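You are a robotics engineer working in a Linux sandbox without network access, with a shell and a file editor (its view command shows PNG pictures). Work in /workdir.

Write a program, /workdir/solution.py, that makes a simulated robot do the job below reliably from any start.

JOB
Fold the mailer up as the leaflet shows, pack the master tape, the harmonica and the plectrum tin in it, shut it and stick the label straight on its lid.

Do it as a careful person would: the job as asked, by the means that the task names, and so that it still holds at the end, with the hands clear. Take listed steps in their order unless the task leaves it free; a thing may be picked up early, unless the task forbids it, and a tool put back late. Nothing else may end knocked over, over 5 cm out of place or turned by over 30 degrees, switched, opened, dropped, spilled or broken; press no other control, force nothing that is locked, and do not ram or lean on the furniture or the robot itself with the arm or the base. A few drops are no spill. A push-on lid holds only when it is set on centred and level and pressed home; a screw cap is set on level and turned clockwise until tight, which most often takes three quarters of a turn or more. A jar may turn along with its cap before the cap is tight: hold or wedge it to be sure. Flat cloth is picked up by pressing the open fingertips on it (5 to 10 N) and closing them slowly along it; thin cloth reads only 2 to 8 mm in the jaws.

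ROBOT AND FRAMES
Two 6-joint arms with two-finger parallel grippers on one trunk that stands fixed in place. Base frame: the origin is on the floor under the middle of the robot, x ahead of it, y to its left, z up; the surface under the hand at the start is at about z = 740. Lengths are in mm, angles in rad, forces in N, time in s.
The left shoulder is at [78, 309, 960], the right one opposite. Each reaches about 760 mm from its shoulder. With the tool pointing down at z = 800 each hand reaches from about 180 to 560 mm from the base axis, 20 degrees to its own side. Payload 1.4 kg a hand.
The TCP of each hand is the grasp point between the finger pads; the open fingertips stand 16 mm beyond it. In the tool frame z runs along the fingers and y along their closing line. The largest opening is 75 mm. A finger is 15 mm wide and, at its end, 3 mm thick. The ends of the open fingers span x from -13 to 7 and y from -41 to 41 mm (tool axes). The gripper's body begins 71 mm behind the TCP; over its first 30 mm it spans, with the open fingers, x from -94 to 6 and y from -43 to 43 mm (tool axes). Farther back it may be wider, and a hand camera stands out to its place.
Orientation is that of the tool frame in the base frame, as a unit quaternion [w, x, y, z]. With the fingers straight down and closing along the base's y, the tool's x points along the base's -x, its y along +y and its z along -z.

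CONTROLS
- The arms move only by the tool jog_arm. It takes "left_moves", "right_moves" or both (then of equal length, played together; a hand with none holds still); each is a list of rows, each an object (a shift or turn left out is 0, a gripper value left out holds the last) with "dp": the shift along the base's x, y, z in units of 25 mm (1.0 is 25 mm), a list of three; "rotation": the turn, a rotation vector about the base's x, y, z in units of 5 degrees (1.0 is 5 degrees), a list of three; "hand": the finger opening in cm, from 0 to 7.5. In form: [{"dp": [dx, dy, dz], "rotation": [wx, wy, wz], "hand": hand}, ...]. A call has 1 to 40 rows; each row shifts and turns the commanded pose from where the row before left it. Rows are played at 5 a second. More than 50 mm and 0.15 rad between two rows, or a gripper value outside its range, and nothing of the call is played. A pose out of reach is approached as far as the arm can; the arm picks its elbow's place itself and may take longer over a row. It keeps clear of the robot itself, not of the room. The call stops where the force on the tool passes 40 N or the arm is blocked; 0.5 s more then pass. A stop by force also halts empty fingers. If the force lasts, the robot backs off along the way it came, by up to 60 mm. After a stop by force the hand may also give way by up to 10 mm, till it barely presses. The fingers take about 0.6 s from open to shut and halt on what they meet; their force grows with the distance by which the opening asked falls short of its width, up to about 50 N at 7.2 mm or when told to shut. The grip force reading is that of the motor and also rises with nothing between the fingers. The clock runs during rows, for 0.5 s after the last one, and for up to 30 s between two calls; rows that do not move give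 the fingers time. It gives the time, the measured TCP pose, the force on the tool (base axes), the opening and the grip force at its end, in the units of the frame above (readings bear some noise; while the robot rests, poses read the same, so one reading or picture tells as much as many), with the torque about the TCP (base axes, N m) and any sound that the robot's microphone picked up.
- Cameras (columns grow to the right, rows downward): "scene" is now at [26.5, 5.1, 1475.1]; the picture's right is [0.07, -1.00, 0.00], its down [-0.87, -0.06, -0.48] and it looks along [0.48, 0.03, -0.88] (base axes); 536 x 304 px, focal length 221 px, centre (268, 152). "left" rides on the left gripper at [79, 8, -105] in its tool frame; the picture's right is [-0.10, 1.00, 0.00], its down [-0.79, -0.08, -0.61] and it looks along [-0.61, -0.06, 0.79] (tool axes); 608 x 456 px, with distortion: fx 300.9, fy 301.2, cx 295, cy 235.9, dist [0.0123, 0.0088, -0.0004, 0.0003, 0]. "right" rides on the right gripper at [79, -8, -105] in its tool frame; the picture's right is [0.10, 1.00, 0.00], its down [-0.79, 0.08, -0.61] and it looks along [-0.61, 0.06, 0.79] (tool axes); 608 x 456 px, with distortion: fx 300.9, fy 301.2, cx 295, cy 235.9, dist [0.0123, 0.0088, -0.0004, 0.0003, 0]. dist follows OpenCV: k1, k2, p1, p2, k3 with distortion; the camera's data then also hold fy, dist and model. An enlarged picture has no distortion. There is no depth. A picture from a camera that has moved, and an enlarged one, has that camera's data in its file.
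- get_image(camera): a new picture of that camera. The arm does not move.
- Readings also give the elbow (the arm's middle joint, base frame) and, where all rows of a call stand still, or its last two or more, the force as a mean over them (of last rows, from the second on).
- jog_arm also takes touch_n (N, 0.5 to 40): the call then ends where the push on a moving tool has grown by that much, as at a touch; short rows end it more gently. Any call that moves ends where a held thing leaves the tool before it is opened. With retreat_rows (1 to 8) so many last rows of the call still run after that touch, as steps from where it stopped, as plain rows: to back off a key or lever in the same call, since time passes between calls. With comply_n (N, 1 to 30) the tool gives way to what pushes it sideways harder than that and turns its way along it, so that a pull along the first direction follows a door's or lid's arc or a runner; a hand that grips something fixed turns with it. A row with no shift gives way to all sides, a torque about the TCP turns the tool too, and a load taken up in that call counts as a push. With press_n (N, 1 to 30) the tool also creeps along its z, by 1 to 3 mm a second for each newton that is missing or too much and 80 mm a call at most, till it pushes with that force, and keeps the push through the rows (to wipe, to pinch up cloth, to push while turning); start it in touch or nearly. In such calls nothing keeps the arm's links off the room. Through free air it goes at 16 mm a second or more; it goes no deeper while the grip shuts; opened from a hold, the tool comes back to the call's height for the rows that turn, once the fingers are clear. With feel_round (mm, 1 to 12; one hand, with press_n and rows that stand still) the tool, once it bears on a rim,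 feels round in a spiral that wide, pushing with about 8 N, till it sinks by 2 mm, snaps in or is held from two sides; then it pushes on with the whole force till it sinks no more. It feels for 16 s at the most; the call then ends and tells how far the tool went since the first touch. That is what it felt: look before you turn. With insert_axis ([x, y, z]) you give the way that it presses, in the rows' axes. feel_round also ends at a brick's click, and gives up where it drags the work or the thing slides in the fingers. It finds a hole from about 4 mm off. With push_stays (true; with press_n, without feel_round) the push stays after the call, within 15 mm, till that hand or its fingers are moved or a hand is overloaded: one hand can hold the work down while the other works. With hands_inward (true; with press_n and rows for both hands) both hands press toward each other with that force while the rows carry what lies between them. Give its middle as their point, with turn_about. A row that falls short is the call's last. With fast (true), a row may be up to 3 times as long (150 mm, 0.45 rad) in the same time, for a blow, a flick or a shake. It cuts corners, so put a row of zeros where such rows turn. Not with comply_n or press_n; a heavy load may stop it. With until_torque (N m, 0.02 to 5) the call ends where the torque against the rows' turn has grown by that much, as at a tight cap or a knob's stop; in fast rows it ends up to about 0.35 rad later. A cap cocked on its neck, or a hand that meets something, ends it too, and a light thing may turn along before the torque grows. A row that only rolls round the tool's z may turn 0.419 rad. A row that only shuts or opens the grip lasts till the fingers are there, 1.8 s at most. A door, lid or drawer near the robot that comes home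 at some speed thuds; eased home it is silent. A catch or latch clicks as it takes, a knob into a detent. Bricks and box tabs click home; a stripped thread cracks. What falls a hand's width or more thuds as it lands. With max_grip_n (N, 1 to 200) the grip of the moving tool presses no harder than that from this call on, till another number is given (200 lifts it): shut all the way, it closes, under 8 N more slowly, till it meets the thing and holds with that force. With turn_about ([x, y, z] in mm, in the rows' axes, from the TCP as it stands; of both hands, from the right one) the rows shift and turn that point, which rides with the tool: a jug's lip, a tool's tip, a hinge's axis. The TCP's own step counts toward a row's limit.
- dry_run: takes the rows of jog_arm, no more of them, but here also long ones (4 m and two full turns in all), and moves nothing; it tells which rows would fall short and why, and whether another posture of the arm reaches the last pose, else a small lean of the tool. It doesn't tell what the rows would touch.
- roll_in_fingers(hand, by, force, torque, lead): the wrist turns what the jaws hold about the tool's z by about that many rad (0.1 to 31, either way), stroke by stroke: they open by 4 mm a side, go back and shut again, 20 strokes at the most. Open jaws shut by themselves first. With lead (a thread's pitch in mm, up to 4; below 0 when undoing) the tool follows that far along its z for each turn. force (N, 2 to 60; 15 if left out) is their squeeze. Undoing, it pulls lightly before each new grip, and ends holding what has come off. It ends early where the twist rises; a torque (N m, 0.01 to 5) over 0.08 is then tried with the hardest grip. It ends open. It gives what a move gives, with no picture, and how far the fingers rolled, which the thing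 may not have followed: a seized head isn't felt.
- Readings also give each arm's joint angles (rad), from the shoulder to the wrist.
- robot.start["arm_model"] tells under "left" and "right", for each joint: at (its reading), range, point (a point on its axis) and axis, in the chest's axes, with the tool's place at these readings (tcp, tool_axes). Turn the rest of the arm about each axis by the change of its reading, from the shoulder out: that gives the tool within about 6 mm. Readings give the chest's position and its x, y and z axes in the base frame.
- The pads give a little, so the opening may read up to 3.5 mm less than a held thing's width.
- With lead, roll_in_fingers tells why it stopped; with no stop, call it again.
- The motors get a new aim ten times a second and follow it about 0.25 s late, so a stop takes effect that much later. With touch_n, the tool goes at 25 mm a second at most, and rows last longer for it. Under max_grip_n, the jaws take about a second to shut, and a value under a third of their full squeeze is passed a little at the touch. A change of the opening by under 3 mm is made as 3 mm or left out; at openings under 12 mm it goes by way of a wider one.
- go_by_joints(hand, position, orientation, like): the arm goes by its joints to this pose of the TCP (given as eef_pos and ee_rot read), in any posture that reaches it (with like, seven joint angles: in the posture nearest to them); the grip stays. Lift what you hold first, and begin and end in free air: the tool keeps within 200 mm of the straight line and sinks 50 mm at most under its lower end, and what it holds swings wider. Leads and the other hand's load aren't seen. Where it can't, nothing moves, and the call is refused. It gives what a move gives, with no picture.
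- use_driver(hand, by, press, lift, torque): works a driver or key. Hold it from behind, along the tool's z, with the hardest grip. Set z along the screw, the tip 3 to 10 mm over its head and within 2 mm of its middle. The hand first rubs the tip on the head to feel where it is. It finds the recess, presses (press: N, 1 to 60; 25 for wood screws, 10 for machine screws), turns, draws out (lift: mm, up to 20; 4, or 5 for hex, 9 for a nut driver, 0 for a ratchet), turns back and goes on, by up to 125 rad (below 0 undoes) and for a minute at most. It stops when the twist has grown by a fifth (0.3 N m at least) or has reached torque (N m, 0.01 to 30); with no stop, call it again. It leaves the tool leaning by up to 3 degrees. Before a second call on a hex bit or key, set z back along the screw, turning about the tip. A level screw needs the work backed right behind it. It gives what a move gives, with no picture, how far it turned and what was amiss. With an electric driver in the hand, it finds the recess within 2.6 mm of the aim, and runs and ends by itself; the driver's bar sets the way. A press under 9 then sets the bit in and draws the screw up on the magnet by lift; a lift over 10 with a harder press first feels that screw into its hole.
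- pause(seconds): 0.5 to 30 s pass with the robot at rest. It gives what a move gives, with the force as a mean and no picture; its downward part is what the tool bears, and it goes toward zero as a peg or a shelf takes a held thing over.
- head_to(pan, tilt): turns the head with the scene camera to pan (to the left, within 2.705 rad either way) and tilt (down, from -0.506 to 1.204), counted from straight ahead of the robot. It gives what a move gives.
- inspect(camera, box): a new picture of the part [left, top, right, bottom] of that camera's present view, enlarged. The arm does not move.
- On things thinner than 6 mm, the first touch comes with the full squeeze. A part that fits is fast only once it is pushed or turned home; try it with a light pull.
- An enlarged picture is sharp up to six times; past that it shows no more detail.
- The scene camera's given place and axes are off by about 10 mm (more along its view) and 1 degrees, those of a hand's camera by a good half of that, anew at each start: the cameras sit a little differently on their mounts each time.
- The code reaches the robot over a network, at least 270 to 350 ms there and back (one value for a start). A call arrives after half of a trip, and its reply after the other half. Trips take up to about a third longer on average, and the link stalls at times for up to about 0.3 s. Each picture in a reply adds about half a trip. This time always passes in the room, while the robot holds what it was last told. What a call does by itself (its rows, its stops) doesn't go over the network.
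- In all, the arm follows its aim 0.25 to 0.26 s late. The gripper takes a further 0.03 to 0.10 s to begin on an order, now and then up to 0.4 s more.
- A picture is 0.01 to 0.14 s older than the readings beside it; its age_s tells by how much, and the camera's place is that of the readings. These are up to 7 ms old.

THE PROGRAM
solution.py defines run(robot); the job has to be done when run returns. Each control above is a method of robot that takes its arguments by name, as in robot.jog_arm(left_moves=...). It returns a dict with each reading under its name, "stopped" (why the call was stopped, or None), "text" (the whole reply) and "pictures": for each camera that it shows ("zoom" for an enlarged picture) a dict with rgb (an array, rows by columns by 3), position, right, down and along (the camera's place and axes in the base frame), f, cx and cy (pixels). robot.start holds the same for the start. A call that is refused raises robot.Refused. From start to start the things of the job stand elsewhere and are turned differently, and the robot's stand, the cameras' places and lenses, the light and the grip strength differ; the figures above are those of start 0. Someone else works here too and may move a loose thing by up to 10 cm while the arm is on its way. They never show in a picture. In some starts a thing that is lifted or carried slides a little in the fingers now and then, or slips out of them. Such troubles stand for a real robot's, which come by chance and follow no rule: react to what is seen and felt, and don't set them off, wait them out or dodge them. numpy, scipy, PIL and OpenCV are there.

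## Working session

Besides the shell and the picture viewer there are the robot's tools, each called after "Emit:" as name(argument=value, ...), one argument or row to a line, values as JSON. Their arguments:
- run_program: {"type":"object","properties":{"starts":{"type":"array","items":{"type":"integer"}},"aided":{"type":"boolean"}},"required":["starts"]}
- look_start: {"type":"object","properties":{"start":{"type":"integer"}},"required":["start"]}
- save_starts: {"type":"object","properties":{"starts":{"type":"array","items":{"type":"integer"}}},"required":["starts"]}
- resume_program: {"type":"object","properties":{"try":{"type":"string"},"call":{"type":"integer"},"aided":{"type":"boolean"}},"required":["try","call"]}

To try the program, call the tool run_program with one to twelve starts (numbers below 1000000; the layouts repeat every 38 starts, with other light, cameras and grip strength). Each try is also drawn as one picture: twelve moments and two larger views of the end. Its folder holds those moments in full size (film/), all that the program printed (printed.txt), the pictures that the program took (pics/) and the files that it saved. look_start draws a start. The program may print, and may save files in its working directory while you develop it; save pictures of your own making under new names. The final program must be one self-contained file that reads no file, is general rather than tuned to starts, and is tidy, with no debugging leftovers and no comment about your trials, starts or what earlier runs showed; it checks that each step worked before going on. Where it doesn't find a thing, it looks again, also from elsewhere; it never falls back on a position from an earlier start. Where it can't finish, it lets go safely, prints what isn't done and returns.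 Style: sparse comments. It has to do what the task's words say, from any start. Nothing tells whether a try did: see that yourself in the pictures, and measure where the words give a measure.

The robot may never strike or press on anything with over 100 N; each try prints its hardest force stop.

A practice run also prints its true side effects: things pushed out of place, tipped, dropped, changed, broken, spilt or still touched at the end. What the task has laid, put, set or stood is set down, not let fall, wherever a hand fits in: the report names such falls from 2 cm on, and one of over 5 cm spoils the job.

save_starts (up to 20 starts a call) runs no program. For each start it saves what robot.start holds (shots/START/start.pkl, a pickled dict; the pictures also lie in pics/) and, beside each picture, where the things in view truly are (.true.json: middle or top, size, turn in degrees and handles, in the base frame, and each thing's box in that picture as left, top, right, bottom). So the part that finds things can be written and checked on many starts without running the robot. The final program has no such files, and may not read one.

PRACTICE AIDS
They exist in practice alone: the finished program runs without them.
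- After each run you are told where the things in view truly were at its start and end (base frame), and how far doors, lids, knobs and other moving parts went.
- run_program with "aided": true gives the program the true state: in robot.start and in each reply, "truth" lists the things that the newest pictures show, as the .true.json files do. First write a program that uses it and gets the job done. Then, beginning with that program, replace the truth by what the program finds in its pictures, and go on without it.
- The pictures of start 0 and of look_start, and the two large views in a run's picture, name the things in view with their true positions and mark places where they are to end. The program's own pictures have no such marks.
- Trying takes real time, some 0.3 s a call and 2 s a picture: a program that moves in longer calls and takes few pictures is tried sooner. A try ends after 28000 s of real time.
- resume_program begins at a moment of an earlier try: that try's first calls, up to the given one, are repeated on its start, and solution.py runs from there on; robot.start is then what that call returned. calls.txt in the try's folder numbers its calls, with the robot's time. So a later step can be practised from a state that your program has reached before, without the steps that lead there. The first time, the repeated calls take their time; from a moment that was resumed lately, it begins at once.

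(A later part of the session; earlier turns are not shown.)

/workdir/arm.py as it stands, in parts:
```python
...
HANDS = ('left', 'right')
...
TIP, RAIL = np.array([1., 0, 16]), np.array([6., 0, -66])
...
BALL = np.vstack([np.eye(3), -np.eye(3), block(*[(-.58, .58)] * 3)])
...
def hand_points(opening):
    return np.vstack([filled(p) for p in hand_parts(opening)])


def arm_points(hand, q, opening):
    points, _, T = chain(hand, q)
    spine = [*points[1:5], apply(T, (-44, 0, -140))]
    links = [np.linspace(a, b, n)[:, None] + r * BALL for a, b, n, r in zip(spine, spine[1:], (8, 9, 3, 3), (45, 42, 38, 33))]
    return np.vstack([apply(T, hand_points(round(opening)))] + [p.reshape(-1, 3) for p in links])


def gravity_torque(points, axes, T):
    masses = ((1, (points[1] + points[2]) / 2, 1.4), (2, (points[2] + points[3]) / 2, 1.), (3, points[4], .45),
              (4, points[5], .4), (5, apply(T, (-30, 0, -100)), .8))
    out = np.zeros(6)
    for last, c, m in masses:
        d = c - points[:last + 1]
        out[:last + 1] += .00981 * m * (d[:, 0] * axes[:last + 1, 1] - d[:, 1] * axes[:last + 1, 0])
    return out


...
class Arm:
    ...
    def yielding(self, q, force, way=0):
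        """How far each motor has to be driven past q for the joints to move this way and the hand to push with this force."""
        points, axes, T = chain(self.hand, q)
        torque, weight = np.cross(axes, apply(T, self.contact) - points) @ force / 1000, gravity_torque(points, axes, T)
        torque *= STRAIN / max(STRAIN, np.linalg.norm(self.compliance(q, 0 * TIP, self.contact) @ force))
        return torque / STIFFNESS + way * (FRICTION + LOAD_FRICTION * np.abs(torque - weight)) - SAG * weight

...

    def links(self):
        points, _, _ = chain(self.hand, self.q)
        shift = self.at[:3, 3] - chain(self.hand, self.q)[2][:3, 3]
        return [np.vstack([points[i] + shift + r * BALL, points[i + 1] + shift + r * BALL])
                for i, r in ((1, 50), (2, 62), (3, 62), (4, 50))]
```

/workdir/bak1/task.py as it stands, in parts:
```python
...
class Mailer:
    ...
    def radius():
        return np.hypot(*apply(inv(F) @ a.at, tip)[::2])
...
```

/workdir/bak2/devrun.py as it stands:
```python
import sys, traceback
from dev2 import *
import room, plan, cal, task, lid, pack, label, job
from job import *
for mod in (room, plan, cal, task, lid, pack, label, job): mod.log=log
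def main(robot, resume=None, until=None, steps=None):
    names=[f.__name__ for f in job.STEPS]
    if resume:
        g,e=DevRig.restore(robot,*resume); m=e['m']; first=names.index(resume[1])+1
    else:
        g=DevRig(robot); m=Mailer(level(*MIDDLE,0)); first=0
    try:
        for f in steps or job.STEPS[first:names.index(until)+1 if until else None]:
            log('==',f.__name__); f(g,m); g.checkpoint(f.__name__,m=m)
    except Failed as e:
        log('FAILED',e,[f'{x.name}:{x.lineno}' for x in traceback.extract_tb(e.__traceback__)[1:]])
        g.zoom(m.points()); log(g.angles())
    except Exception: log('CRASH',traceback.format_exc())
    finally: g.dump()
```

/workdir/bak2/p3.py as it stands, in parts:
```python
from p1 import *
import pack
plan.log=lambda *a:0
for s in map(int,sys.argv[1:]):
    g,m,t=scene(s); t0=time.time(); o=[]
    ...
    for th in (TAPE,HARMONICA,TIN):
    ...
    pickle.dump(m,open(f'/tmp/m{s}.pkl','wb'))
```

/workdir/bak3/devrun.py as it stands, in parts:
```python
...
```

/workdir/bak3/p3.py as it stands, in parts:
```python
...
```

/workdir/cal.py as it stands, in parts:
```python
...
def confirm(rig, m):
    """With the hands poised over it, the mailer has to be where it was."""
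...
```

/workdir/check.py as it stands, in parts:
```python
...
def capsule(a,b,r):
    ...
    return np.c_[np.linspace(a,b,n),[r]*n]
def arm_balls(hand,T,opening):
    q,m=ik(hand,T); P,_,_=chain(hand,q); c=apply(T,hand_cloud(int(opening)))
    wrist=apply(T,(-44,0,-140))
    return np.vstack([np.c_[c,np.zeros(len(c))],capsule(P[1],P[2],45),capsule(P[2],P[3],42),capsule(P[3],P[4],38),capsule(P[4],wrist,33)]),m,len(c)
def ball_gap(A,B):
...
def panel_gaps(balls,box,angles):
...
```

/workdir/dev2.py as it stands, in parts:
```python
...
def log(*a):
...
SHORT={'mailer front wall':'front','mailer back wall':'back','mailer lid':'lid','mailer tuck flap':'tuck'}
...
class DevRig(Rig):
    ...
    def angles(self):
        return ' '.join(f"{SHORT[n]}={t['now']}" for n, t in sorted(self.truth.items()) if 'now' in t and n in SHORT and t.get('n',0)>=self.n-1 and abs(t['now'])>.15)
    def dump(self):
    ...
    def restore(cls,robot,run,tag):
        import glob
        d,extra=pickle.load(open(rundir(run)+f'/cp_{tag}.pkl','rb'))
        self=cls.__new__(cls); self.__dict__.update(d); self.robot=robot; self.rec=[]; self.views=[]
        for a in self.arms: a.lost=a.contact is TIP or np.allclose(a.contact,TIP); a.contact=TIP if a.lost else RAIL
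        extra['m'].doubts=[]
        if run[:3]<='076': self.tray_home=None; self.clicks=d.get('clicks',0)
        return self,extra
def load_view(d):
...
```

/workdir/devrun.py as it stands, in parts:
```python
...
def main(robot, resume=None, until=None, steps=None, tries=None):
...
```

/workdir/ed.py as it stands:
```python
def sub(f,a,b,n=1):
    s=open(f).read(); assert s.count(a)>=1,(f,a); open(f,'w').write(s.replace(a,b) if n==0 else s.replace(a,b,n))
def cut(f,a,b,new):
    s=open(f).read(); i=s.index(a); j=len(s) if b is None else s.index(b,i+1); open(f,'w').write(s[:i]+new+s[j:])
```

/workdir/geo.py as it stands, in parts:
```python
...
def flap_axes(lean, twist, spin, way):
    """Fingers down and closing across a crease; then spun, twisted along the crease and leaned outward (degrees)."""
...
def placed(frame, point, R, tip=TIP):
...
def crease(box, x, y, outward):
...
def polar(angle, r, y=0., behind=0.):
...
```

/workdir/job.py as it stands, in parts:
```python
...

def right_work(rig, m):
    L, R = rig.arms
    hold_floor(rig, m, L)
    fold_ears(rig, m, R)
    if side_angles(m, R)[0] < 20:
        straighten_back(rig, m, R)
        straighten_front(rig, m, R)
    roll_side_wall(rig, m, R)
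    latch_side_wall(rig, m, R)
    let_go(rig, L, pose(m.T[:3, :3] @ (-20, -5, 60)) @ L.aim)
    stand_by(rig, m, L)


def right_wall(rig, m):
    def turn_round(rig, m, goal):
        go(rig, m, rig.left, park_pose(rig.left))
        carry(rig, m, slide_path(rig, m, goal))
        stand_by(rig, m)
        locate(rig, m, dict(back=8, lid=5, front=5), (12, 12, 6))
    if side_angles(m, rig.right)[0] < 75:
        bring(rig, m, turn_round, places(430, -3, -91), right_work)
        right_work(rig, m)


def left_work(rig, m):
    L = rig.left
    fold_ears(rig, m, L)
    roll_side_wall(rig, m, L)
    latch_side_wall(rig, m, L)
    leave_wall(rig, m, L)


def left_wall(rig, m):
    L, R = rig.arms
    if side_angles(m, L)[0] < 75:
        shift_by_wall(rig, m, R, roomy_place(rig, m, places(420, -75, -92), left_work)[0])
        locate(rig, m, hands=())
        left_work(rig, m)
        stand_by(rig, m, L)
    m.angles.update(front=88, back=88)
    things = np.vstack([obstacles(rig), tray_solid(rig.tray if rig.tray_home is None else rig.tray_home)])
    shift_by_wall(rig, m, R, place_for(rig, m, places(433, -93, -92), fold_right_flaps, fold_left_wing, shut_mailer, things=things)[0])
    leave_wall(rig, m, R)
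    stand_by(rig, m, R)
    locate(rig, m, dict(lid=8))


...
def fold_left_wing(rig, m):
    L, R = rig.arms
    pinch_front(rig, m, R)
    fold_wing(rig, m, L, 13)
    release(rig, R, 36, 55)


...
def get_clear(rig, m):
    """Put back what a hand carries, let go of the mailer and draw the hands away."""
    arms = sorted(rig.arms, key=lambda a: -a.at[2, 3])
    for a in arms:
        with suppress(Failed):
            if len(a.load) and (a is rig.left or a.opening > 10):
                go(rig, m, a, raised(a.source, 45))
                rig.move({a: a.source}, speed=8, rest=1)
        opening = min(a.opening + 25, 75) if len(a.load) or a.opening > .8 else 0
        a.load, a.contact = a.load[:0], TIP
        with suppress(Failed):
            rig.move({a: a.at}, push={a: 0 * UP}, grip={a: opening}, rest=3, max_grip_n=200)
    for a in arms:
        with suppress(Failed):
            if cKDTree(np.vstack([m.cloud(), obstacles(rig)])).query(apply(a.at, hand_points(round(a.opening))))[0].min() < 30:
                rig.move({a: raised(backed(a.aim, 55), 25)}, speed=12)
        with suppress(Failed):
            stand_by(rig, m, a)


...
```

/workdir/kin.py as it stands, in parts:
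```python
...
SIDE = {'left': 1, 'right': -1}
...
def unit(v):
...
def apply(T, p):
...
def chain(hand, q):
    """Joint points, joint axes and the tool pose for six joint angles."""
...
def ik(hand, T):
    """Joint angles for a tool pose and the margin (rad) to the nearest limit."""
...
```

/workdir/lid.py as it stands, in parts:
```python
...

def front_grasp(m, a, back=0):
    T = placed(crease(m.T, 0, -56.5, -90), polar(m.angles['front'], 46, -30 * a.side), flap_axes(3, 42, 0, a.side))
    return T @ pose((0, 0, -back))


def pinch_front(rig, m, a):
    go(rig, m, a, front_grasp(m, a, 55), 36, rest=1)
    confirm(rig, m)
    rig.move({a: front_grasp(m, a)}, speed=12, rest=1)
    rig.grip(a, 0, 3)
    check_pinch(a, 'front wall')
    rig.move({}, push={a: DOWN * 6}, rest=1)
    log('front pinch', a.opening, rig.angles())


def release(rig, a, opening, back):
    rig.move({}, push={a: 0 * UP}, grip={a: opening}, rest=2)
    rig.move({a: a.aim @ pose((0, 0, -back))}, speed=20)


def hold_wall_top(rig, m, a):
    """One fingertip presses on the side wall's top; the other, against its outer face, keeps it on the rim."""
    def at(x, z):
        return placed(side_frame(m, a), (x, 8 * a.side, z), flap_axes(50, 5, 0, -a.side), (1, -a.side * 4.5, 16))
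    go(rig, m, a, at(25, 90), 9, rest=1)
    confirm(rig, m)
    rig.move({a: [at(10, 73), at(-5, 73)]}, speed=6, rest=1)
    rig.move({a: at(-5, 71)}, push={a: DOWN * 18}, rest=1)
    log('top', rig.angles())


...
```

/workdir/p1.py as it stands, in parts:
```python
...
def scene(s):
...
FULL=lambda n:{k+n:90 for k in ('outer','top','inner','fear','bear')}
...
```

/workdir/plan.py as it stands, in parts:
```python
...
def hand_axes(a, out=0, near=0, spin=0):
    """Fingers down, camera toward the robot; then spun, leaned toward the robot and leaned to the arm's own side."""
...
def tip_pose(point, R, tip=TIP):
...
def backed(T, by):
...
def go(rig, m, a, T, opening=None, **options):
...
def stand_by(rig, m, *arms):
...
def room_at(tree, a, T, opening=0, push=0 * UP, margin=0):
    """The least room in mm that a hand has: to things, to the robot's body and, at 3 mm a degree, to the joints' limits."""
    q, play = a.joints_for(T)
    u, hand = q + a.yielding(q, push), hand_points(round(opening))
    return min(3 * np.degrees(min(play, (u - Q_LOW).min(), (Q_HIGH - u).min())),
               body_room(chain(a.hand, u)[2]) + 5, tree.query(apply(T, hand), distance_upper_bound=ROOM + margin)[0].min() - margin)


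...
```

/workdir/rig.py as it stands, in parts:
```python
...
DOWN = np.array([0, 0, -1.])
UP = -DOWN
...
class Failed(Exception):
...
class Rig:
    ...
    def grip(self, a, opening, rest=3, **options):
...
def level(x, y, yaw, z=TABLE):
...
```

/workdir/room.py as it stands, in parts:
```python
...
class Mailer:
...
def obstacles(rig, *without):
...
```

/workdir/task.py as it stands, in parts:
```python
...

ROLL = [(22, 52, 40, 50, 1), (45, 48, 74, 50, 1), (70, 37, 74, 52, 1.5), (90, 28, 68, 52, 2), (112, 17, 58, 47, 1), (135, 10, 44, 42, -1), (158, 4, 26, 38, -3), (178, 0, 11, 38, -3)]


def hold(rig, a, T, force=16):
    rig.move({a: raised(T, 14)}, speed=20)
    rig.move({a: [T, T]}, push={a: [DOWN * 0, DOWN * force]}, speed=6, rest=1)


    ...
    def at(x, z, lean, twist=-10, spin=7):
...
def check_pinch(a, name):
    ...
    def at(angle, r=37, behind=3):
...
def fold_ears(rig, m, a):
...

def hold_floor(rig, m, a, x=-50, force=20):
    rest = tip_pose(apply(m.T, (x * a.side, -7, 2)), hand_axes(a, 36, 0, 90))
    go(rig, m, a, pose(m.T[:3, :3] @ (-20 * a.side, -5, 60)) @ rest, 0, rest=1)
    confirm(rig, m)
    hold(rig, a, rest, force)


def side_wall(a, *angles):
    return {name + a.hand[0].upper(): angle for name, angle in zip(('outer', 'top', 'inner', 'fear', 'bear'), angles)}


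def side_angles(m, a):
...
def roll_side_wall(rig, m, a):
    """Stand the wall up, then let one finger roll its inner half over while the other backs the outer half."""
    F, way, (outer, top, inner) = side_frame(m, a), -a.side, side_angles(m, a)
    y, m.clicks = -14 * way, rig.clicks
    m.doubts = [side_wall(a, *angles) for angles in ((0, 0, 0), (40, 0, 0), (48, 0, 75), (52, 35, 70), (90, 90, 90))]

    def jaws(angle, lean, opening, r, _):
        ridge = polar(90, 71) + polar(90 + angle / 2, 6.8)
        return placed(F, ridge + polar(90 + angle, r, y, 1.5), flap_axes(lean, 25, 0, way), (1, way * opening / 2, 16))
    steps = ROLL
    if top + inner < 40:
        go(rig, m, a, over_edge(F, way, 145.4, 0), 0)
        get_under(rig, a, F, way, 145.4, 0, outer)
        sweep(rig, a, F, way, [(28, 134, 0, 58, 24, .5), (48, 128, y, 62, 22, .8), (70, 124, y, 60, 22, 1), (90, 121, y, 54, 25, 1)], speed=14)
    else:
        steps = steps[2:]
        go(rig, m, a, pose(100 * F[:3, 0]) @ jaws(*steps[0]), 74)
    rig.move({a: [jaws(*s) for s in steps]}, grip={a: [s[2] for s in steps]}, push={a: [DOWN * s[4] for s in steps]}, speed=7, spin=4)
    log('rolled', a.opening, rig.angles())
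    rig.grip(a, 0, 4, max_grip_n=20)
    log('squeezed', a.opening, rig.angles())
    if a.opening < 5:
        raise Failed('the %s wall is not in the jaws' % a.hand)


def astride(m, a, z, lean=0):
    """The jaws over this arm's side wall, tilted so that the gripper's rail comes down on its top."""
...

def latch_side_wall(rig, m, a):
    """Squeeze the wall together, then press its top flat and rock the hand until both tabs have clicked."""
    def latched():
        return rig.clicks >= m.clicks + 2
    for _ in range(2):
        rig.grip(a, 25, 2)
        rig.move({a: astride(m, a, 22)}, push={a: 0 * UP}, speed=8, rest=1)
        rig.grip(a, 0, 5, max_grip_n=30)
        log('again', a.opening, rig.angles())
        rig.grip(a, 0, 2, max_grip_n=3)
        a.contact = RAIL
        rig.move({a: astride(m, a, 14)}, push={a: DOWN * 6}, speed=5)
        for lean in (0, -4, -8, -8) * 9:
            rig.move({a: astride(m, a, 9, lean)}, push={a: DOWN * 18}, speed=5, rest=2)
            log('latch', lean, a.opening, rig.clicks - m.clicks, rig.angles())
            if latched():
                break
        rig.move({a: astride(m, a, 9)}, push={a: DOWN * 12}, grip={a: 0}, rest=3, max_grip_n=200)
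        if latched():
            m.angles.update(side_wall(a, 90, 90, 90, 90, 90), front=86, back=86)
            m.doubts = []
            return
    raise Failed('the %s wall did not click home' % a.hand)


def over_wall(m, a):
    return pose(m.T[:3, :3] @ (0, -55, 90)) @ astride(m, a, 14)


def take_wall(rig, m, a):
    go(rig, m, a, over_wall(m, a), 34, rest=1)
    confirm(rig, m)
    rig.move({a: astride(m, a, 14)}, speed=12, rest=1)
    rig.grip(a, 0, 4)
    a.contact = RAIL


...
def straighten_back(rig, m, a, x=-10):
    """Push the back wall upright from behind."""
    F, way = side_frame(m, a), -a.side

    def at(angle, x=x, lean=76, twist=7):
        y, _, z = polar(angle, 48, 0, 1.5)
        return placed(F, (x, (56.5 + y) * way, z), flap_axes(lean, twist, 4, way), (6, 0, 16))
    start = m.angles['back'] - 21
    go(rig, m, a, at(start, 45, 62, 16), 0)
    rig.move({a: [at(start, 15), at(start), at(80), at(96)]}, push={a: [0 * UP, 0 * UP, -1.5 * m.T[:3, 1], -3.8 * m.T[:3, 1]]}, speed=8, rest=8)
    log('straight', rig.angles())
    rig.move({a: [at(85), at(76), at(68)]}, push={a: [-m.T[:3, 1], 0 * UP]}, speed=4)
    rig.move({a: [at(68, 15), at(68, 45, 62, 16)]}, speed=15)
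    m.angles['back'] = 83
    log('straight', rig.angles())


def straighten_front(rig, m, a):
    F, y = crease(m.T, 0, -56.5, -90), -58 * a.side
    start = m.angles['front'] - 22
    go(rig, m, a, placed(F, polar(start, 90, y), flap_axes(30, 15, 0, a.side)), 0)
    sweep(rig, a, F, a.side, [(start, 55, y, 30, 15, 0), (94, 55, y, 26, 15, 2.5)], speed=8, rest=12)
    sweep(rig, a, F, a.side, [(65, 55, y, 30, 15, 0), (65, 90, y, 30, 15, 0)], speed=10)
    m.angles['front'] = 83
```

View /workdir/view/a.png

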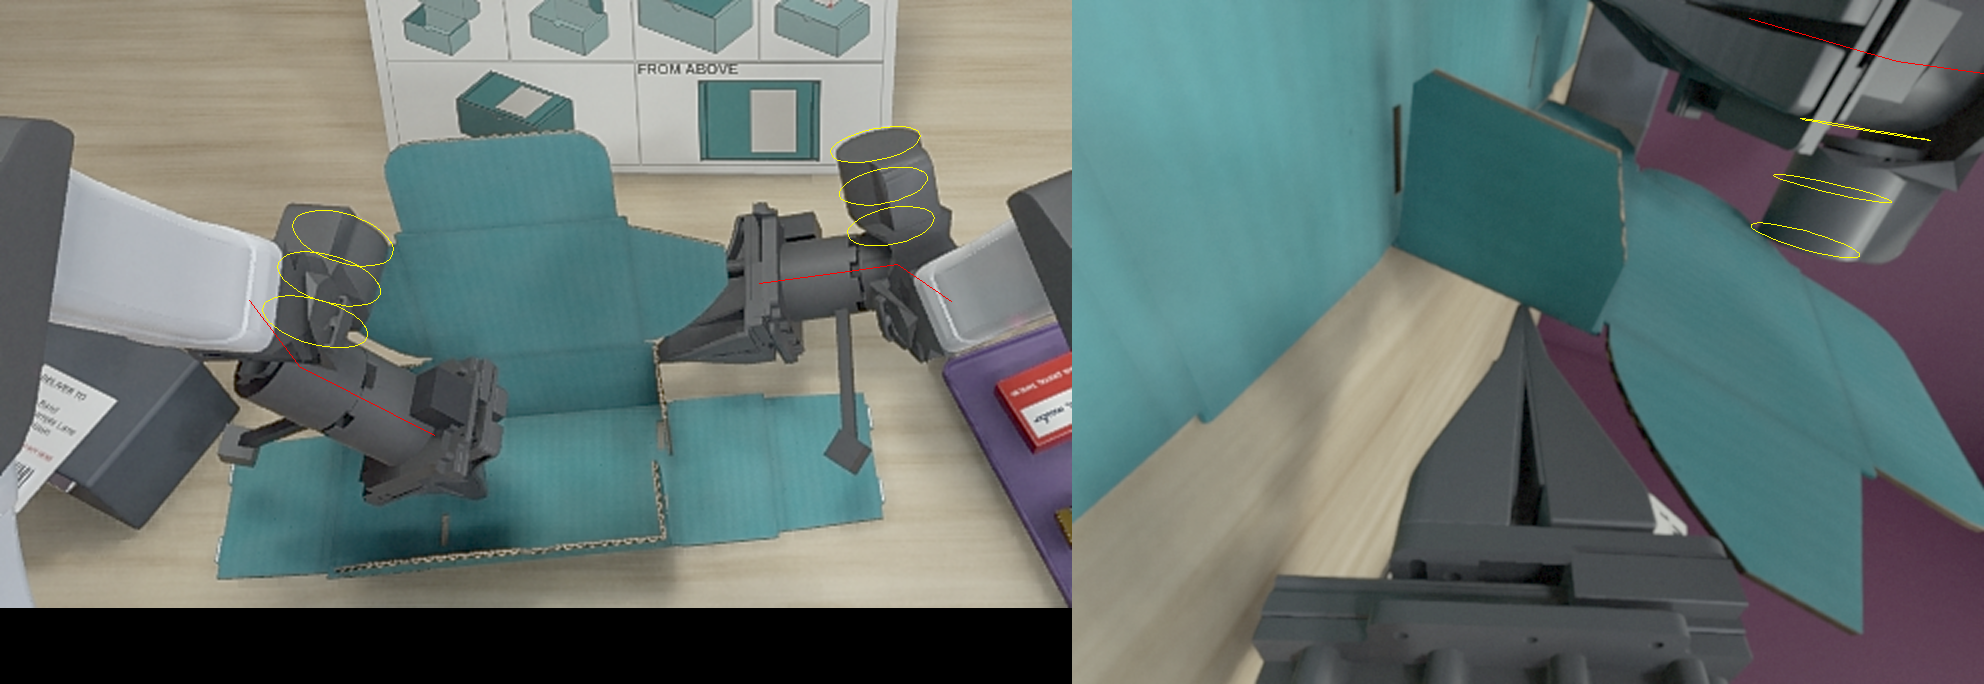

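```bash
cd /workdir && python3 - <<'E'
from ed import *
sub('check.py',"q,m=ik(hand,T); P,_,_=chain(hand,q);","q,m=ik(hand,T); P,A,_=chain(hand,q); f=A[4]*SIDE[hand];")
sub('check.py',"capsule(P[4],wrist,33)])","capsule(P[4],wrist,33),motor(P[4],f)])")
sub('check.py',"def arm_balls","def motor(p,f):\n    u=unit(np.cross(f,(.01,0,1))); w=np.cross(f,u)\n    c=np.array([p+t*f+r*(np.cos(a)*u+np.sin(a)*w) for t,r in ((35,31),(50,31),(65,31),(80,31),(93,31),(93,15)) for a in np.linspace(0,6.28,17)])\n    return np.c_[c,np.zeros(len(c))]\ndef arm_balls")
E
cat > w3.py <<'E'
import pickle,glob,re
from dev2 import *
import check
from job import *
from itertools import product
class A: side=1
boxes=[level(409,60,-82),level(384,155,-82),level(460,117,-96),level(444,-63,-92),level(431,-6,-91.5),level(410,-100,-87)]
def gaps(box,T,back=91,front=91):
    b,mg,n=check.arm_balls('left',T,0)
    far=np.r_[apply(inv(T),b[:n,:3])[:,2]<-10,np.ones(len(b)-n,bool)]
    g=check.panel_gaps(b[far],box,dict(back=back,front=front))
    return {k:g[k] for k in ('wingL','lid','tuck','back','bearL','front','fearL')},np.degrees(mg)
for box in boxes:
    T=tip_pose(apply(box,(-50,-7,2)),hand_axes(A,36,0,90))
    print([ (b,round(gaps(box,T,b)[0]['wingL'])) for b in (78,82,86,90)])
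res=[]
for X,Y,out,near,spin in product((-62,),(-25,-15,-5,5,15),(20,30,42,55),(0,10,20,30),(0,30,60,90,110)):
    w=[]
    for box in boxes:
        T=tip_pose(apply(box,(X,Y,2)),box[:3,:3]@rz(np.pi/2)@hand_axes(A,out,near,spin))
        g,mg=gaps(box,T); k=min(g,key=g.get); w.append((min(g[k],2*mg),k))
        if w[-1][0]<3: break
    res.append((round(min(w)[0],1),min(w)[1],X,Y,out,near,spin))
for r in sorted(res)[::-1][:22]: print(r)
E
timeout 500 python3 w3.py
```

```text
[(78, 1), (82, 0), (86, 1), (90, -1)]
[(78, -1), (82, 0), (86, 0), (90, -1)]
[(78, 6), (82, -1), (86, -1), (90, 1)]
[(78, 17), (82, 9), (86, 4), (90, 3)]
[(78, 13), (82, 4), (86, 0), (90, -1)]
[(78, 24), (82, 16), (86, 8), (90, 4)]
(np.float64(8.6), 'wingL', -62, 15, 55, 10, 90)
(np.float64(6.8), 'bearL', -62, 15, 55, 30, 0)
(np.float64(5.0), 'fearL', -62, -5, 55, 0, 90)
(np.float64(3.8), 'fearL', -62, 5, 55, 30, 0)
(np.float64(3.6), 'wingL', -62, 5, 55, 0, 90)
(np.float64(3.0), 'bearL', -62, -5, 55, 20, 0)
(np.float64(2.9), 'wingL', -62, -15, 30, 20, 0)
(np.float64(2.8), 'lid', -62, -15, 20, 20, 0)
(np.float64(2.5), 'wingL', -62, 15, 42, 10, 90)
(np.float64(2.4), 'fearL', -62, -15, 55, 20, 0)
(np.float64(2.2), 'fearL', -62, -15, 42, 20, 0)
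(np.float64(0.9), 'wingL', -62, 5, 42, 0, 110)
(np.float64(0.9), 'wingL', -62, -5, 42, 0, 90)
(np.float64(0.8), 'fearL', -62, -5, 42, 0, 110)
(np.float64(0.7), 'tuck', -62, 15, 30, 10, 110)
(np.float64(0.7), 'tuck', -62, -5, 30, 0, 90)
(np.float64(0.6), 'fearL', -62, 15, 42, 10, 110)
(np.float64(0.4), 'wingL', -62, 5, 42, 30, 0)
(np.float64(0.2), 'wingL', -62, 5, 30, 30, 0)
(np.float64(0.2), 'wingL', -62, 5, 20, 30, 0)
(np.float64(0.1), 'fearL', -62, 5, 30, 10, 90)
(np.float64(-0.1), 'wingL', -62, 15, 42, 0, 110)
```

```bash
cd /workdir && cat p3.py ed.py; cat room.py | sed -n 1,107p
```

```text
from p1 import *
import pack
plan.log=lambda *a:0
def aside(g,m,o):
    pl,room=plan_tray(g,m,tray_shifts(g,range(-90,61,30),range(-130,-69,20),(0,-130))); o.append(f'ASIDE{(pl[1]-g.tray)[:2,3].round()} r{room:.0f}')
    g.tray_home=g.tray; note_tray(g,pl[1])
for s in map(int,sys.argv[1:]):
    g,m,t=scene(s); t0=time.time(); o=[]
    def stage(opts,*steps):
        T,r=place_for(g,m,opts,*steps); tray=cKDTree(g.things['tray']); ps=min(tray.query(Mailer(P,m.angles).cloud())[0].min() for P in slide_path(g,m,T))
        if min(r,ps+4)<=14 and g.tray_home is None:
            o.append(f'(r{r:.0f} p{ps:.0f})'); aside(g,m,o); T,r=place_for(g,m,opts,*steps)
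        tree=cKDTree(obstacles(g)); ps=min(tree.query(Mailer(P,m.angles).cloud())[0].min() for P in slide_path(g,m,T))
        o.append(f'{T[0,3]:.0f},{T[1,3]:.0f},{yaw_of(T):.0f} r{r:.0f}'+(f' p{ps:.0f}' if ps<15 else '')); m.T=T
    stage(places(408,71,179),fold_back_wall)
    m.angles=dict(back=82); stage(places(408,31,179),fold_front_wall)
    m.angles=dict(back=67,front=82); stage(places(430,-3,-91),right_work)
    m.angles=dict(back=87,front=87,**FULL('R')); stage(places(420,-75,-92),left_work)
    m.angles.update(FULL('L'))
    things=np.vstack([obstacles(g),tray_solid(g.tray if g.tray_home is None else g.tray_home)])
    m.T,r=place_for(g,m,places(433,-93,-92),fold_right_flaps,fold_left_wing,shut_mailer,things=things); T=m.T; o.append(f'{T[0,3]:.0f},{T[1,3]:.0f},{yaw_of(T):.0f} r{r:.0f}')
    m.angles.update(lid=90,tuck=90,wingL=90,wingR=90); label.log=lambda *a:o.append(f'label r{a[4]:.0f}') if a[0]=='label plan' else 0; plan_label(g,m)
    print(s,' | '.join(o),'%.0fs'%(time.time()-t0),flush=True)
def sub(f,a,b,n=1):
    s=open(f).read(); assert s.count(a)>=1,(f,a); open(f,'w').write(s.replace(a,b) if n==0 else s.replace(a,b,n))
def cut(f,a,b,new):
    s=open(f).read(); i=s.index(a); j=len(s) if b is None else s.index(b,i+1); open(f,'w').write(s[:i]+new+s[j:])
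from see import *

MIDDLE = np.array([450., 0])


class Mailer:
    def __init__(self, T, angles=()):
        self.T, self.angles, self.contents, self.doubts = T, dict(angles), [], []

    def outlines(self):
        return [apply(self.T @ P, [(x, y, 0) for x, y in PANELS[n][3]]) for n, P in panel_poses(self.angles).items()]

    def points(self):
        return np.vstack(self.outlines())

    def cloud(self):
        return np.vstack([apply(self.T @ P, CLOUDS[n]) for n, P in panel_poses(self.angles).items()])

    def distance(self, T):
        return np.linalg.norm(self.points() - Mailer(T, self.angles).points(), axis=1).max()


def teal_score(view):
    return (2 * view.teal.astype('f4') - 1) * (view.hidden == 0)


def seek(view, m, reach, turn):
    """Coarse search for the mailer in its present shape; returns the share of it that shows teal."""
    step, n, eye = 5, 90, view.T[:3, 3]
    points = grid(m.T[:2, 3] - reach - n * step, m.T[:2, 3] + reach + n * step, step, TABLE)
    uv = view.project(points)
    score = (view.sample(teal_score(view), uv) * view.inside(uv)).astype('f4')
    best = (-np.inf,)
    for yaw in yaw_of(m.T) + np.arange(-turn, turn + 1, 4):
        shape = np.zeros((2 * n + 1, 2 * n + 1), np.uint8)
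        for p in Mailer(level(*m.T[:2, 3], yaw), m.angles).outlines():
            shadow = eye + (p - eye) * (TABLE - eye[2]) / (p[:, 2:] - eye[2]) - m.T[:3, 3]
            cv2.fillPoly(shape, [np.round((shadow[:, :2] / step + n) * 8).astype(np.int32)], 1, shift=3)
        _, value, _, (i, j) = cv2.minMaxLoc(cv2.matchTemplate(score, shape.astype('f4'), cv2.TM_CCORR))
        best = max(best, (value, value / shape.sum(), *points[j + n, i + n, :2], yaw))
    m.T = level(*best[2:])
    return best[1]


def find_table(view):
    """The frame of the table top and its extents."""
    tint = np.abs(view.tint - view.wood)
    wood = (tint[..., 0] < .14) & (tint[..., 1] < .035) & (tint[..., 2] < .45)
    score = np.where(wood, 1, view.weighed(-.7, teal=0, white=0, purple=0)).astype('f4')
    cells, best = grid((-450, -1100), (800, 1100), 10, 0), (-1e9,)
    for yaw in range(-20, 21, 2):
        uv = view.project(apply(level(*MIDDLE, yaw), cells))
        S = view.sample(score, uv) * view.inside(uv) - .01
        sums = (S[70:150].sum(0).cumsum(), 45), (S[:, 35:85].sum(1).cumsum(), 110)
        (x0, x1), (y0, y1) = [(c[:k].argmin() + 1, k + c[k:].argmax()) for c, k in sums]
        best = max(best, (S[y0:y1, x0:x1].sum(), yaw, *cells[y0, x0, :2], *cells[y1, x1, :2]))
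    return level(*MIDDLE, best[1]), np.array(best[2:4]), np.array(best[4:])


def find_leaflet(view):
    points = grid((300, -600), (1000, 600), 10, TABLE)
    uv = view.project(points)
    white = (view.sample(view.weighed(white=1), uv) > .5) & view.inside(uv)
    _, parts, stats, _ = cv2.connectedComponentsWithStats(cv2.morphologyEx(white.astype(np.uint8), cv2.MORPH_OPEN, np.ones((2, 2))))
    leaflet = np.isin(parts, 1 + np.flatnonzero(stats[1:, cv2.CC_STAT_AREA] > 200))
    front = points[leaflet & (leaflet.cumsum(1) < 3)]
    return np.vstack([front + (z / 6, 0, z) for z in range(0, 400, 15)])


def survey(rig, view):
    frame, lo, hi = rig.table = find_table(view)
    sides = [((hi[0], hi[0] + 1), (lo[1], hi[1]))] + [((lo[0], hi[0]), (y, y + 1)) for y in (lo[1] - 30, hi[1])]
    rig.things['walls'] = apply(frame, np.vstack([filled(block(x, y, (0, 600)), 30) for x, y in sides]))
    rig.things['leaflet'] = find_leaflet(view)


def on_table(rig, points):
    """How far the points lie inside the table's edge."""
    frame, lo, hi = rig.table
    p = apply(inv(frame), points)[..., :2]
    return np.minimum(p - lo, hi - p).min(-1)


def masked(view, m):
    view.hidden |= silhouette(view, m.T, m.angles)
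    return view


def solid(T, x, y, height):
    return apply(level(*T[:2, 3], yaw_of(T)), filled(block(x, y, (0, height)), 10))


def tray_solid(T):
    return solid(T, (-70, 70), (-150, 150), 22)


def note_tray(rig, T):
    rig.tray, rig.things['tray'] = T, tray_solid(T)


def note_label(rig, T):
    rig.label = T if T[0, 1] > 0 else T @ level(0, 0, 180, 0)
    rig.things['feeder'] = np.vstack([solid(rig.label, (-60, 60), (-20, 98), 75), apply(rig.label, filled(corners(LABEL), 10))])


def obstacles(rig, *without):
    return np.vstack([np.zeros((0, 3))] + [p for name, p in rig.things.items() if name not in without])
```

```bash
cd /workdir && mkdir -p bak4 && cp kin.py model.py arm.py rig.py geo.py see.py room.py plan.py cal.py task.py lid.py pack.py label.py job.py bak4/
python3 - <<'E'
from ed import *
cut('arm.py','def arm_points','def gravity_torque','''def arm_links(hand, q):
    """From the wrist's motor back to the shoulder: the ends of each link and its radius."""
    p, axes, T = chain(hand, q)
    ahead = axes[4] * SIDE[hand]
    return (p[4] + 42 * ahead, p[4] + 62 * ahead, 37), (apply(T, (-44, 0, -140)), p[4], 33), (p[4], p[3], 38), (p[3], p[2], 42), (p[2], p[1], 45)


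def arm_points(hand, q, opening, links=5):
    balls = [np.linspace(a, b, int(np.linalg.norm(b - a) / 35) + 2)[:, None] + r * BALL for a, b, r in arm_links(hand, q)[:links]]
    return np.vstack([apply(chain(hand, q)[2], hand_points(round(opening)))] + [p.reshape(-1, 3) for p in balls])


''')
cut('arm.py','    def links(self):',None,'''    def links(self):
        return [np.vstack([a + 1.4 * r * BALL, b + 1.4 * r * BALL]) for a, b, r in arm_links(self.hand, ik(self.hand, self.at)[0])]
''')
sub('plan.py',"u, hand = q + a.yielding(q, push), hand_points(round(opening))","u, hand = q + a.yielding(q, push), arm_points(a.hand, ik(a.hand, T)[0], opening, 2)")
sub('plan.py',"tree.query(apply(T, hand), distance_upper_bound","tree.query(hand, distance_upper_bound")
# roll as before
cut('task.py','ROLL = [','\n\ndef hold','''ROLL = [(22, 52, 40, 1), (45, 48, 74, 1), (70, 37, 74, 1.5), (90, 28, 68, 2), (112, 17, 58, 2), (135, 10, 46, 2), (158, 4, 29, 1), (178, 0, 11, 0)]
''')
sub('task.py',"def jaws(angle, lean, opening, r, _):","def jaws(angle, lean, opening, _):")
sub('task.py',"polar(90 + angle, r, y, 1.5)","polar(90 + angle, 50, y, 1.5)")
sub('task.py',"DOWN * s[4] for s in steps]}, speed=7","DOWN * s[3] for s in steps]}, speed=7")
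sub('task.py',"rig.grip(a, 0, 4, max_grip_n=20)","rig.grip(a, 0, 4)")
cut('task.py','def hold_floor','def side_wall','''def front_grasp(m, a, back=0):
    angle = m.angles['front']
    return backed(placed(crease(m.T, 0, -56.5, -90), polar(angle, 46, -30 * a.side), flap_axes(min(90 - angle, 3), 42, 0, a.side)), back)


def hold_front(rig, m, a, force):
    """Pinch the front wall, hold it upright and press the mailer on the table by it."""
    go(rig, m, a, front_grasp(m, a, 55), 36, rest=1)
    confirm(rig, m)
    rig.move({a: front_grasp(m, a)}, speed=12, rest=1)
    rig.grip(a, 0, 3)
    check_pinch(a, 'front wall')
    m.angles['front'] = 88
    rig.move({a: front_grasp(m, a)}, push={a: DOWN * force}, speed=4, rest=1)
    log('front pinch', a.opening, rig.angles())


def release(rig, a, opening, back):
    rig.move({}, push={a: 0 * UP}, grip={a: opening}, rest=2)
    rig.move({a: backed(a.aim, back)}, speed=20)


''')
cut('lid.py','def front_grasp','def hold_wall_top','')
sub('job.py','pinch_front(rig, m, R)','hold_front(rig, m, R, 6)')
cut('task.py','\n\ndef straighten_front',None,'')
sub('task.py',"at(80), at(96)]}, push={a: [0 * UP, 0 * UP, -1.5 * m.T[:3, 1], -3.8 * m.T[:3, 1]]}","at(80), at(94)]}, push={a: [0 * UP, 0 * UP, -m.T[:3, 1], -2.5 * m.T[:3, 1]]}")
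cut('task.py','def latch_side_wall','def over_wall','''def latch_side_wall(rig, m, a):
    """Squeeze the wall together, then press its top flat and rock the hand until both tabs have clicked."""
    def latched():
        return rig.clicks >= m.clicks + 2
    for _ in range(3):
        rig.grip(a, 25, 2)
        rig.move({a: astride(m, a, 22)}, push={a: 0 * UP}, speed=8, rest=1)
        rig.grip(a, 0, 4)
        log('again', a.opening, rig.angles())
        rig.grip(a, 0, 2, max_grip_n=3)
        a.contact = RAIL
        rig.move({a: astride(m, a, 14)}, push={a: DOWN * 6}, speed=5)
        for lean in (0, -4, -8, -8) * 4:
            rig.move({a: astride(m, a, 9, lean)}, push={a: DOWN * 18}, speed=5, rest=3)
            log('latch', lean, a.opening, rig.clicks - m.clicks, rig.angles())
            if latched():
                break
        rig.move({a: astride(m, a, 9)}, push={a: DOWN * 12}, grip={a: 0}, rest=3, max_grip_n=200)
        if latched():
            m.angles.update(side_wall(a, 90, 90, 90, 90, 90), front=87, back=86)
            m.latched.append(a)
            m.doubts = []
            return
    raise Failed('the %s wall did not click home' % a.hand)


def make_side_wall(rig, m, a):
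    outer, top, _ = side_angles(m, a)
    if min(outer, top) < 60:
        roll_side_wall(rig, m, a)
    else:
        take_wall(rig, m, a)
    latch_side_wall(rig, m, a)


''')
sub('task.py',"""    y, m.clicks = -14 * way, rig.clicks
    m.doubts = [side_wall(a, *angles) for angles in ((0, 0, 0), (40, 0, 0), (48, 0, 75), (52, 35, 70), (90, 90, 90))]
""","""    y, m.clicks = -14 * way, rig.clicks
""")
sub('task.py',"""    outer, top, _ = side_angles(m, a)
    if min""","""    outer, top, _ = side_angles(m, a)
    m.doubts = [side_wall(a, *angles) for angles in ((0, 0, 0), (40, 0, 0), (48, 0, 75), (52, 35, 70), (90, 90, 90))]
    if min""")
sub('task.py',"m.latched.append(a)","m.latched.append(a.hand)")
sub('room.py',"self.contents, self.doubts = T, dict(angles), [], []","self.contents, self.latched, self.doubts = T, dict(angles), [], [], []\n        self.clicks = 0")
cut('job.py','def right_work','def right_wall','''def right_work(rig, m):
    L, R = rig.arms
    hold_front(rig, m, L, 16)
    fold_ears(rig, m, R)
    if side_angles(m, R)[0] < 20:
        straighten_back(rig, m, R)
    make_side_wall(rig, m, R)
    release(rig, L, 36, 55)
    stand_by(rig, m, L)


''')
sub('job.py',"    if side_angles(m, rig.right)[0] < 75:\n","    if 'right' not in m.latched:\n")
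sub('job.py',"    if side_angles(m, L)[0] < 75:\n","    if 'left' not in m.latched:\n")
sub('job.py',"    roll_side_wall(rig, m, L)\n    latch_side_wall(rig, m, L)\n","    make_side_wall(rig, m, L)\n")
sub('job.py',"opening = min(a.opening + 25, 75) if len(a.load) or a.opening > .8 else 0","opening = min(a.opening + (60 if a.contact is RAIL else 25), 75) if len(a.load) or a.opening > .8 else 0")
sub('dev2.py',"        extra['m'].doubts=[]\n","        extra['m'].doubts=[]\n        if not hasattr(extra['m'],'latched'): extra['m'].latched=[h for h in HANDS if extra['m'].angles.get('outer'+h[0].upper(),0)>75]\n")
sub('dev2.py',"""        return ' '.join(f"{SHORT[n]}""","""        t=self.truth.get('mailer',{}); c=t.get('centre',[0,0,0])
        return (f"@{c[0]:.0f},{c[1]:.0f},{c[2]-741:.0f},{t.get('yaw',0):.0f} " if t.get('n',0)>=self.n-1 else '')+' '.join(f"{SHORT[n]}""")
E
cat p1.py; cat > w4.py <<'E'
from p1 import *
import check, plan
plan.log=lambda *a:0
class Rec(Rehearsal):
    def note(self,r): pass
    def move(self,goals,grip=None,push=None,**k):
        f=sys._getframe(1)
        while f.f_code.co_name in('travel','go','lead','hold','let_go','sweep','get_under','release'): f=f.f_back
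        super().move(goals,grip,push,**k)
        for a,poses in goals.items():
            for T in np.reshape(poses,(-1,4,4)):
                b,mg,n=check.arm_balls(a.hand,T,a.opening)
                g=check.panel_gaps(b[n:],self.m.T,self.m.angles)
                k_=min(g,key=g.get); key=(f.f_code.co_name,a.hand[0])
                self.out[key]=min(self.out.get(key,(99,'')),(round(g[k_]),k_))
g,m,t=scene(9); res={}
def run(box,angles,*steps):
    r=Rec(g,Mailer(box,angles),cKDTree(obstacles(g)),-99); r.out={}
    for s in steps: s(r,r.m)
    for k,v in r.out.items(): res.setdefault((steps[0].__name__,)+k,[]).append(v)
for dx,dy,dyaw in ((0,0,0),(-30,120,10),(30,120,-10),(-30,-100,-10),(30,-100,10),(0,0,10),(0,0,-10)):
    P=lambda x,y,yaw:level(x+dx,y+dy,yaw+dyaw)
    run(P(408,71,179),{},fold_back_wall)
    run(P(408,31,179),dict(back=80),fold_front_wall)
    run(P(430,-3,-91),dict(back=67,front=82),right_work)
    run(P(420,-75,-92),dict(back=87,front=87,**FULL('R')),left_work)
    run(P(433,-93,-92),dict(back=88,front=88,**FULL('R'),**FULL('L')),fold_right_flaps,fold_left_wing,shut_mailer)
for k,v in res.items():
    if min(v)[0]<35: print(k,[x[0] for x in v],min(v)[1])
E
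timeout 550 python3 w4.py
```

```text
from c3 import *
import time,sys
import see, room, plan, cal, task, lid, pack, label, job
from job import *
for mod in (see, room, cal, task, lid, pack, label, job): mod.log=lambda *a:0
plan.log=print
def scene(s):
    g,v=start_view(s); survey(g,v); t=layout(s); g.truth={}
    if len(g.things['leaflet'])<2000: g.things['leaflet']=np.vstack([g.things['leaflet'],filled(block((800,801),(-200,200),(740,1100)))])
    a=np.array(t['master tape']['centre']); h=np.array(t['harmonica']['centre'])
    p=t.get('purple post tray'); note_tray(g,level(*p['centre'][:2],p['yaw']-90*(p['size'][0]>200),748) if p else level(*h[:2],np.degrees(np.arctan2(*(a-h)[1::-1]))+90,748))
    note_label(g,level(*t['label']['centre'][:2],t['label']['yaw'],815))
    return g,Mailer(level(*t['mailer']['centre'][:2],t['mailer']['yaw'])),t
FULL=lambda n:{k+n:90 for k in ('outer','top','inner','fear','bear')}
if __name__=='__main__':
  for s in map(int,sys.argv[1:]):
    g,m,t=scene(s); t0=time.time(); o=[]
    plan.log=lambda *a:o.append(f'{a[2].round().astype(int)} {a[3]:.0f} r{a[5]:.0f}' if a[0]=='place' else f'({a[1]}/{a[2]} {a[5]:.0f} {a[6]:.0f} {a[7]:.0f})')
    goal,_=place_for(g,m,places(408,71,179),fold_back_wall); worst=99; tree=cKDTree(obstacles(g))
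    for _ in range(9):
        if gap(goal,m.T)[0]<1 and gap(goal,m.T)[1]<1: break
        path=slide_path(g,m,goal); end,poses=press_spots(g,m,path)
        for T in path[:len(poses[g.left])-1]: m.T=T; worst=min(worst,tree.query(m.cloud())[0].min())
    o.append(f'w{worst:.0f}')
    print(s,' | '.join(o),'%.0fs'%(time.time()-t0),flush=True)
('left_work', 'fold_ear', 'l') [14, 16, 40, 13, 22, 18, 22] wingL
('left_work', 'roll_side_wall', 'l') [29, 30, 20, 29, 44, 38, 24] tuck
('fold_right_flaps', 'hold_front', 'r') [11, 12, 25, 11, 36, 15, 15] tuck
('fold_right_flaps', 'shut_lid', 'l') [23, 23, 12, 23, 23, 23, 19] tuck
```

```bash
cd /workdir && cat > solution.py <<'E'
import sys; sys.path.insert(0,'/workdir')
from devrun import *
def run(robot):
    main(robot)
E
timeout 500 python3 p3.py 14 30 11 25
```

```text
14 453,231,169 r21 p10 | 408,31,179 r25 | 385,157,-81 r25 | 420,-15,-92 r25 | 418,-13,-92 r25 | label r7 20s
30 (r1 p1) | ASIDE[   0. -130.] r25 | 408,51,179 r25 | 408,11,179 r25 | 430,-3,-91 r25 | 420,-95,-92 r25 | 418,-53,-97 r25 | label r9 11s
11 (r11 p22) | ASIDE[   0. -130.] r25 | 408,31,179 r25 | 408,-9,179 r25 | 430,-23,-91 r25 | 420,-115,-92 r25 | 418,-53,-97 r25 | label r10 7s
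25 378,11,-176 r25 p14 | 393,-49,-171 r25 | 415,-3,-91 r25 p6 | 405,-155,-92 r25 | 403,-73,-97 r24 | label r10 18s
```

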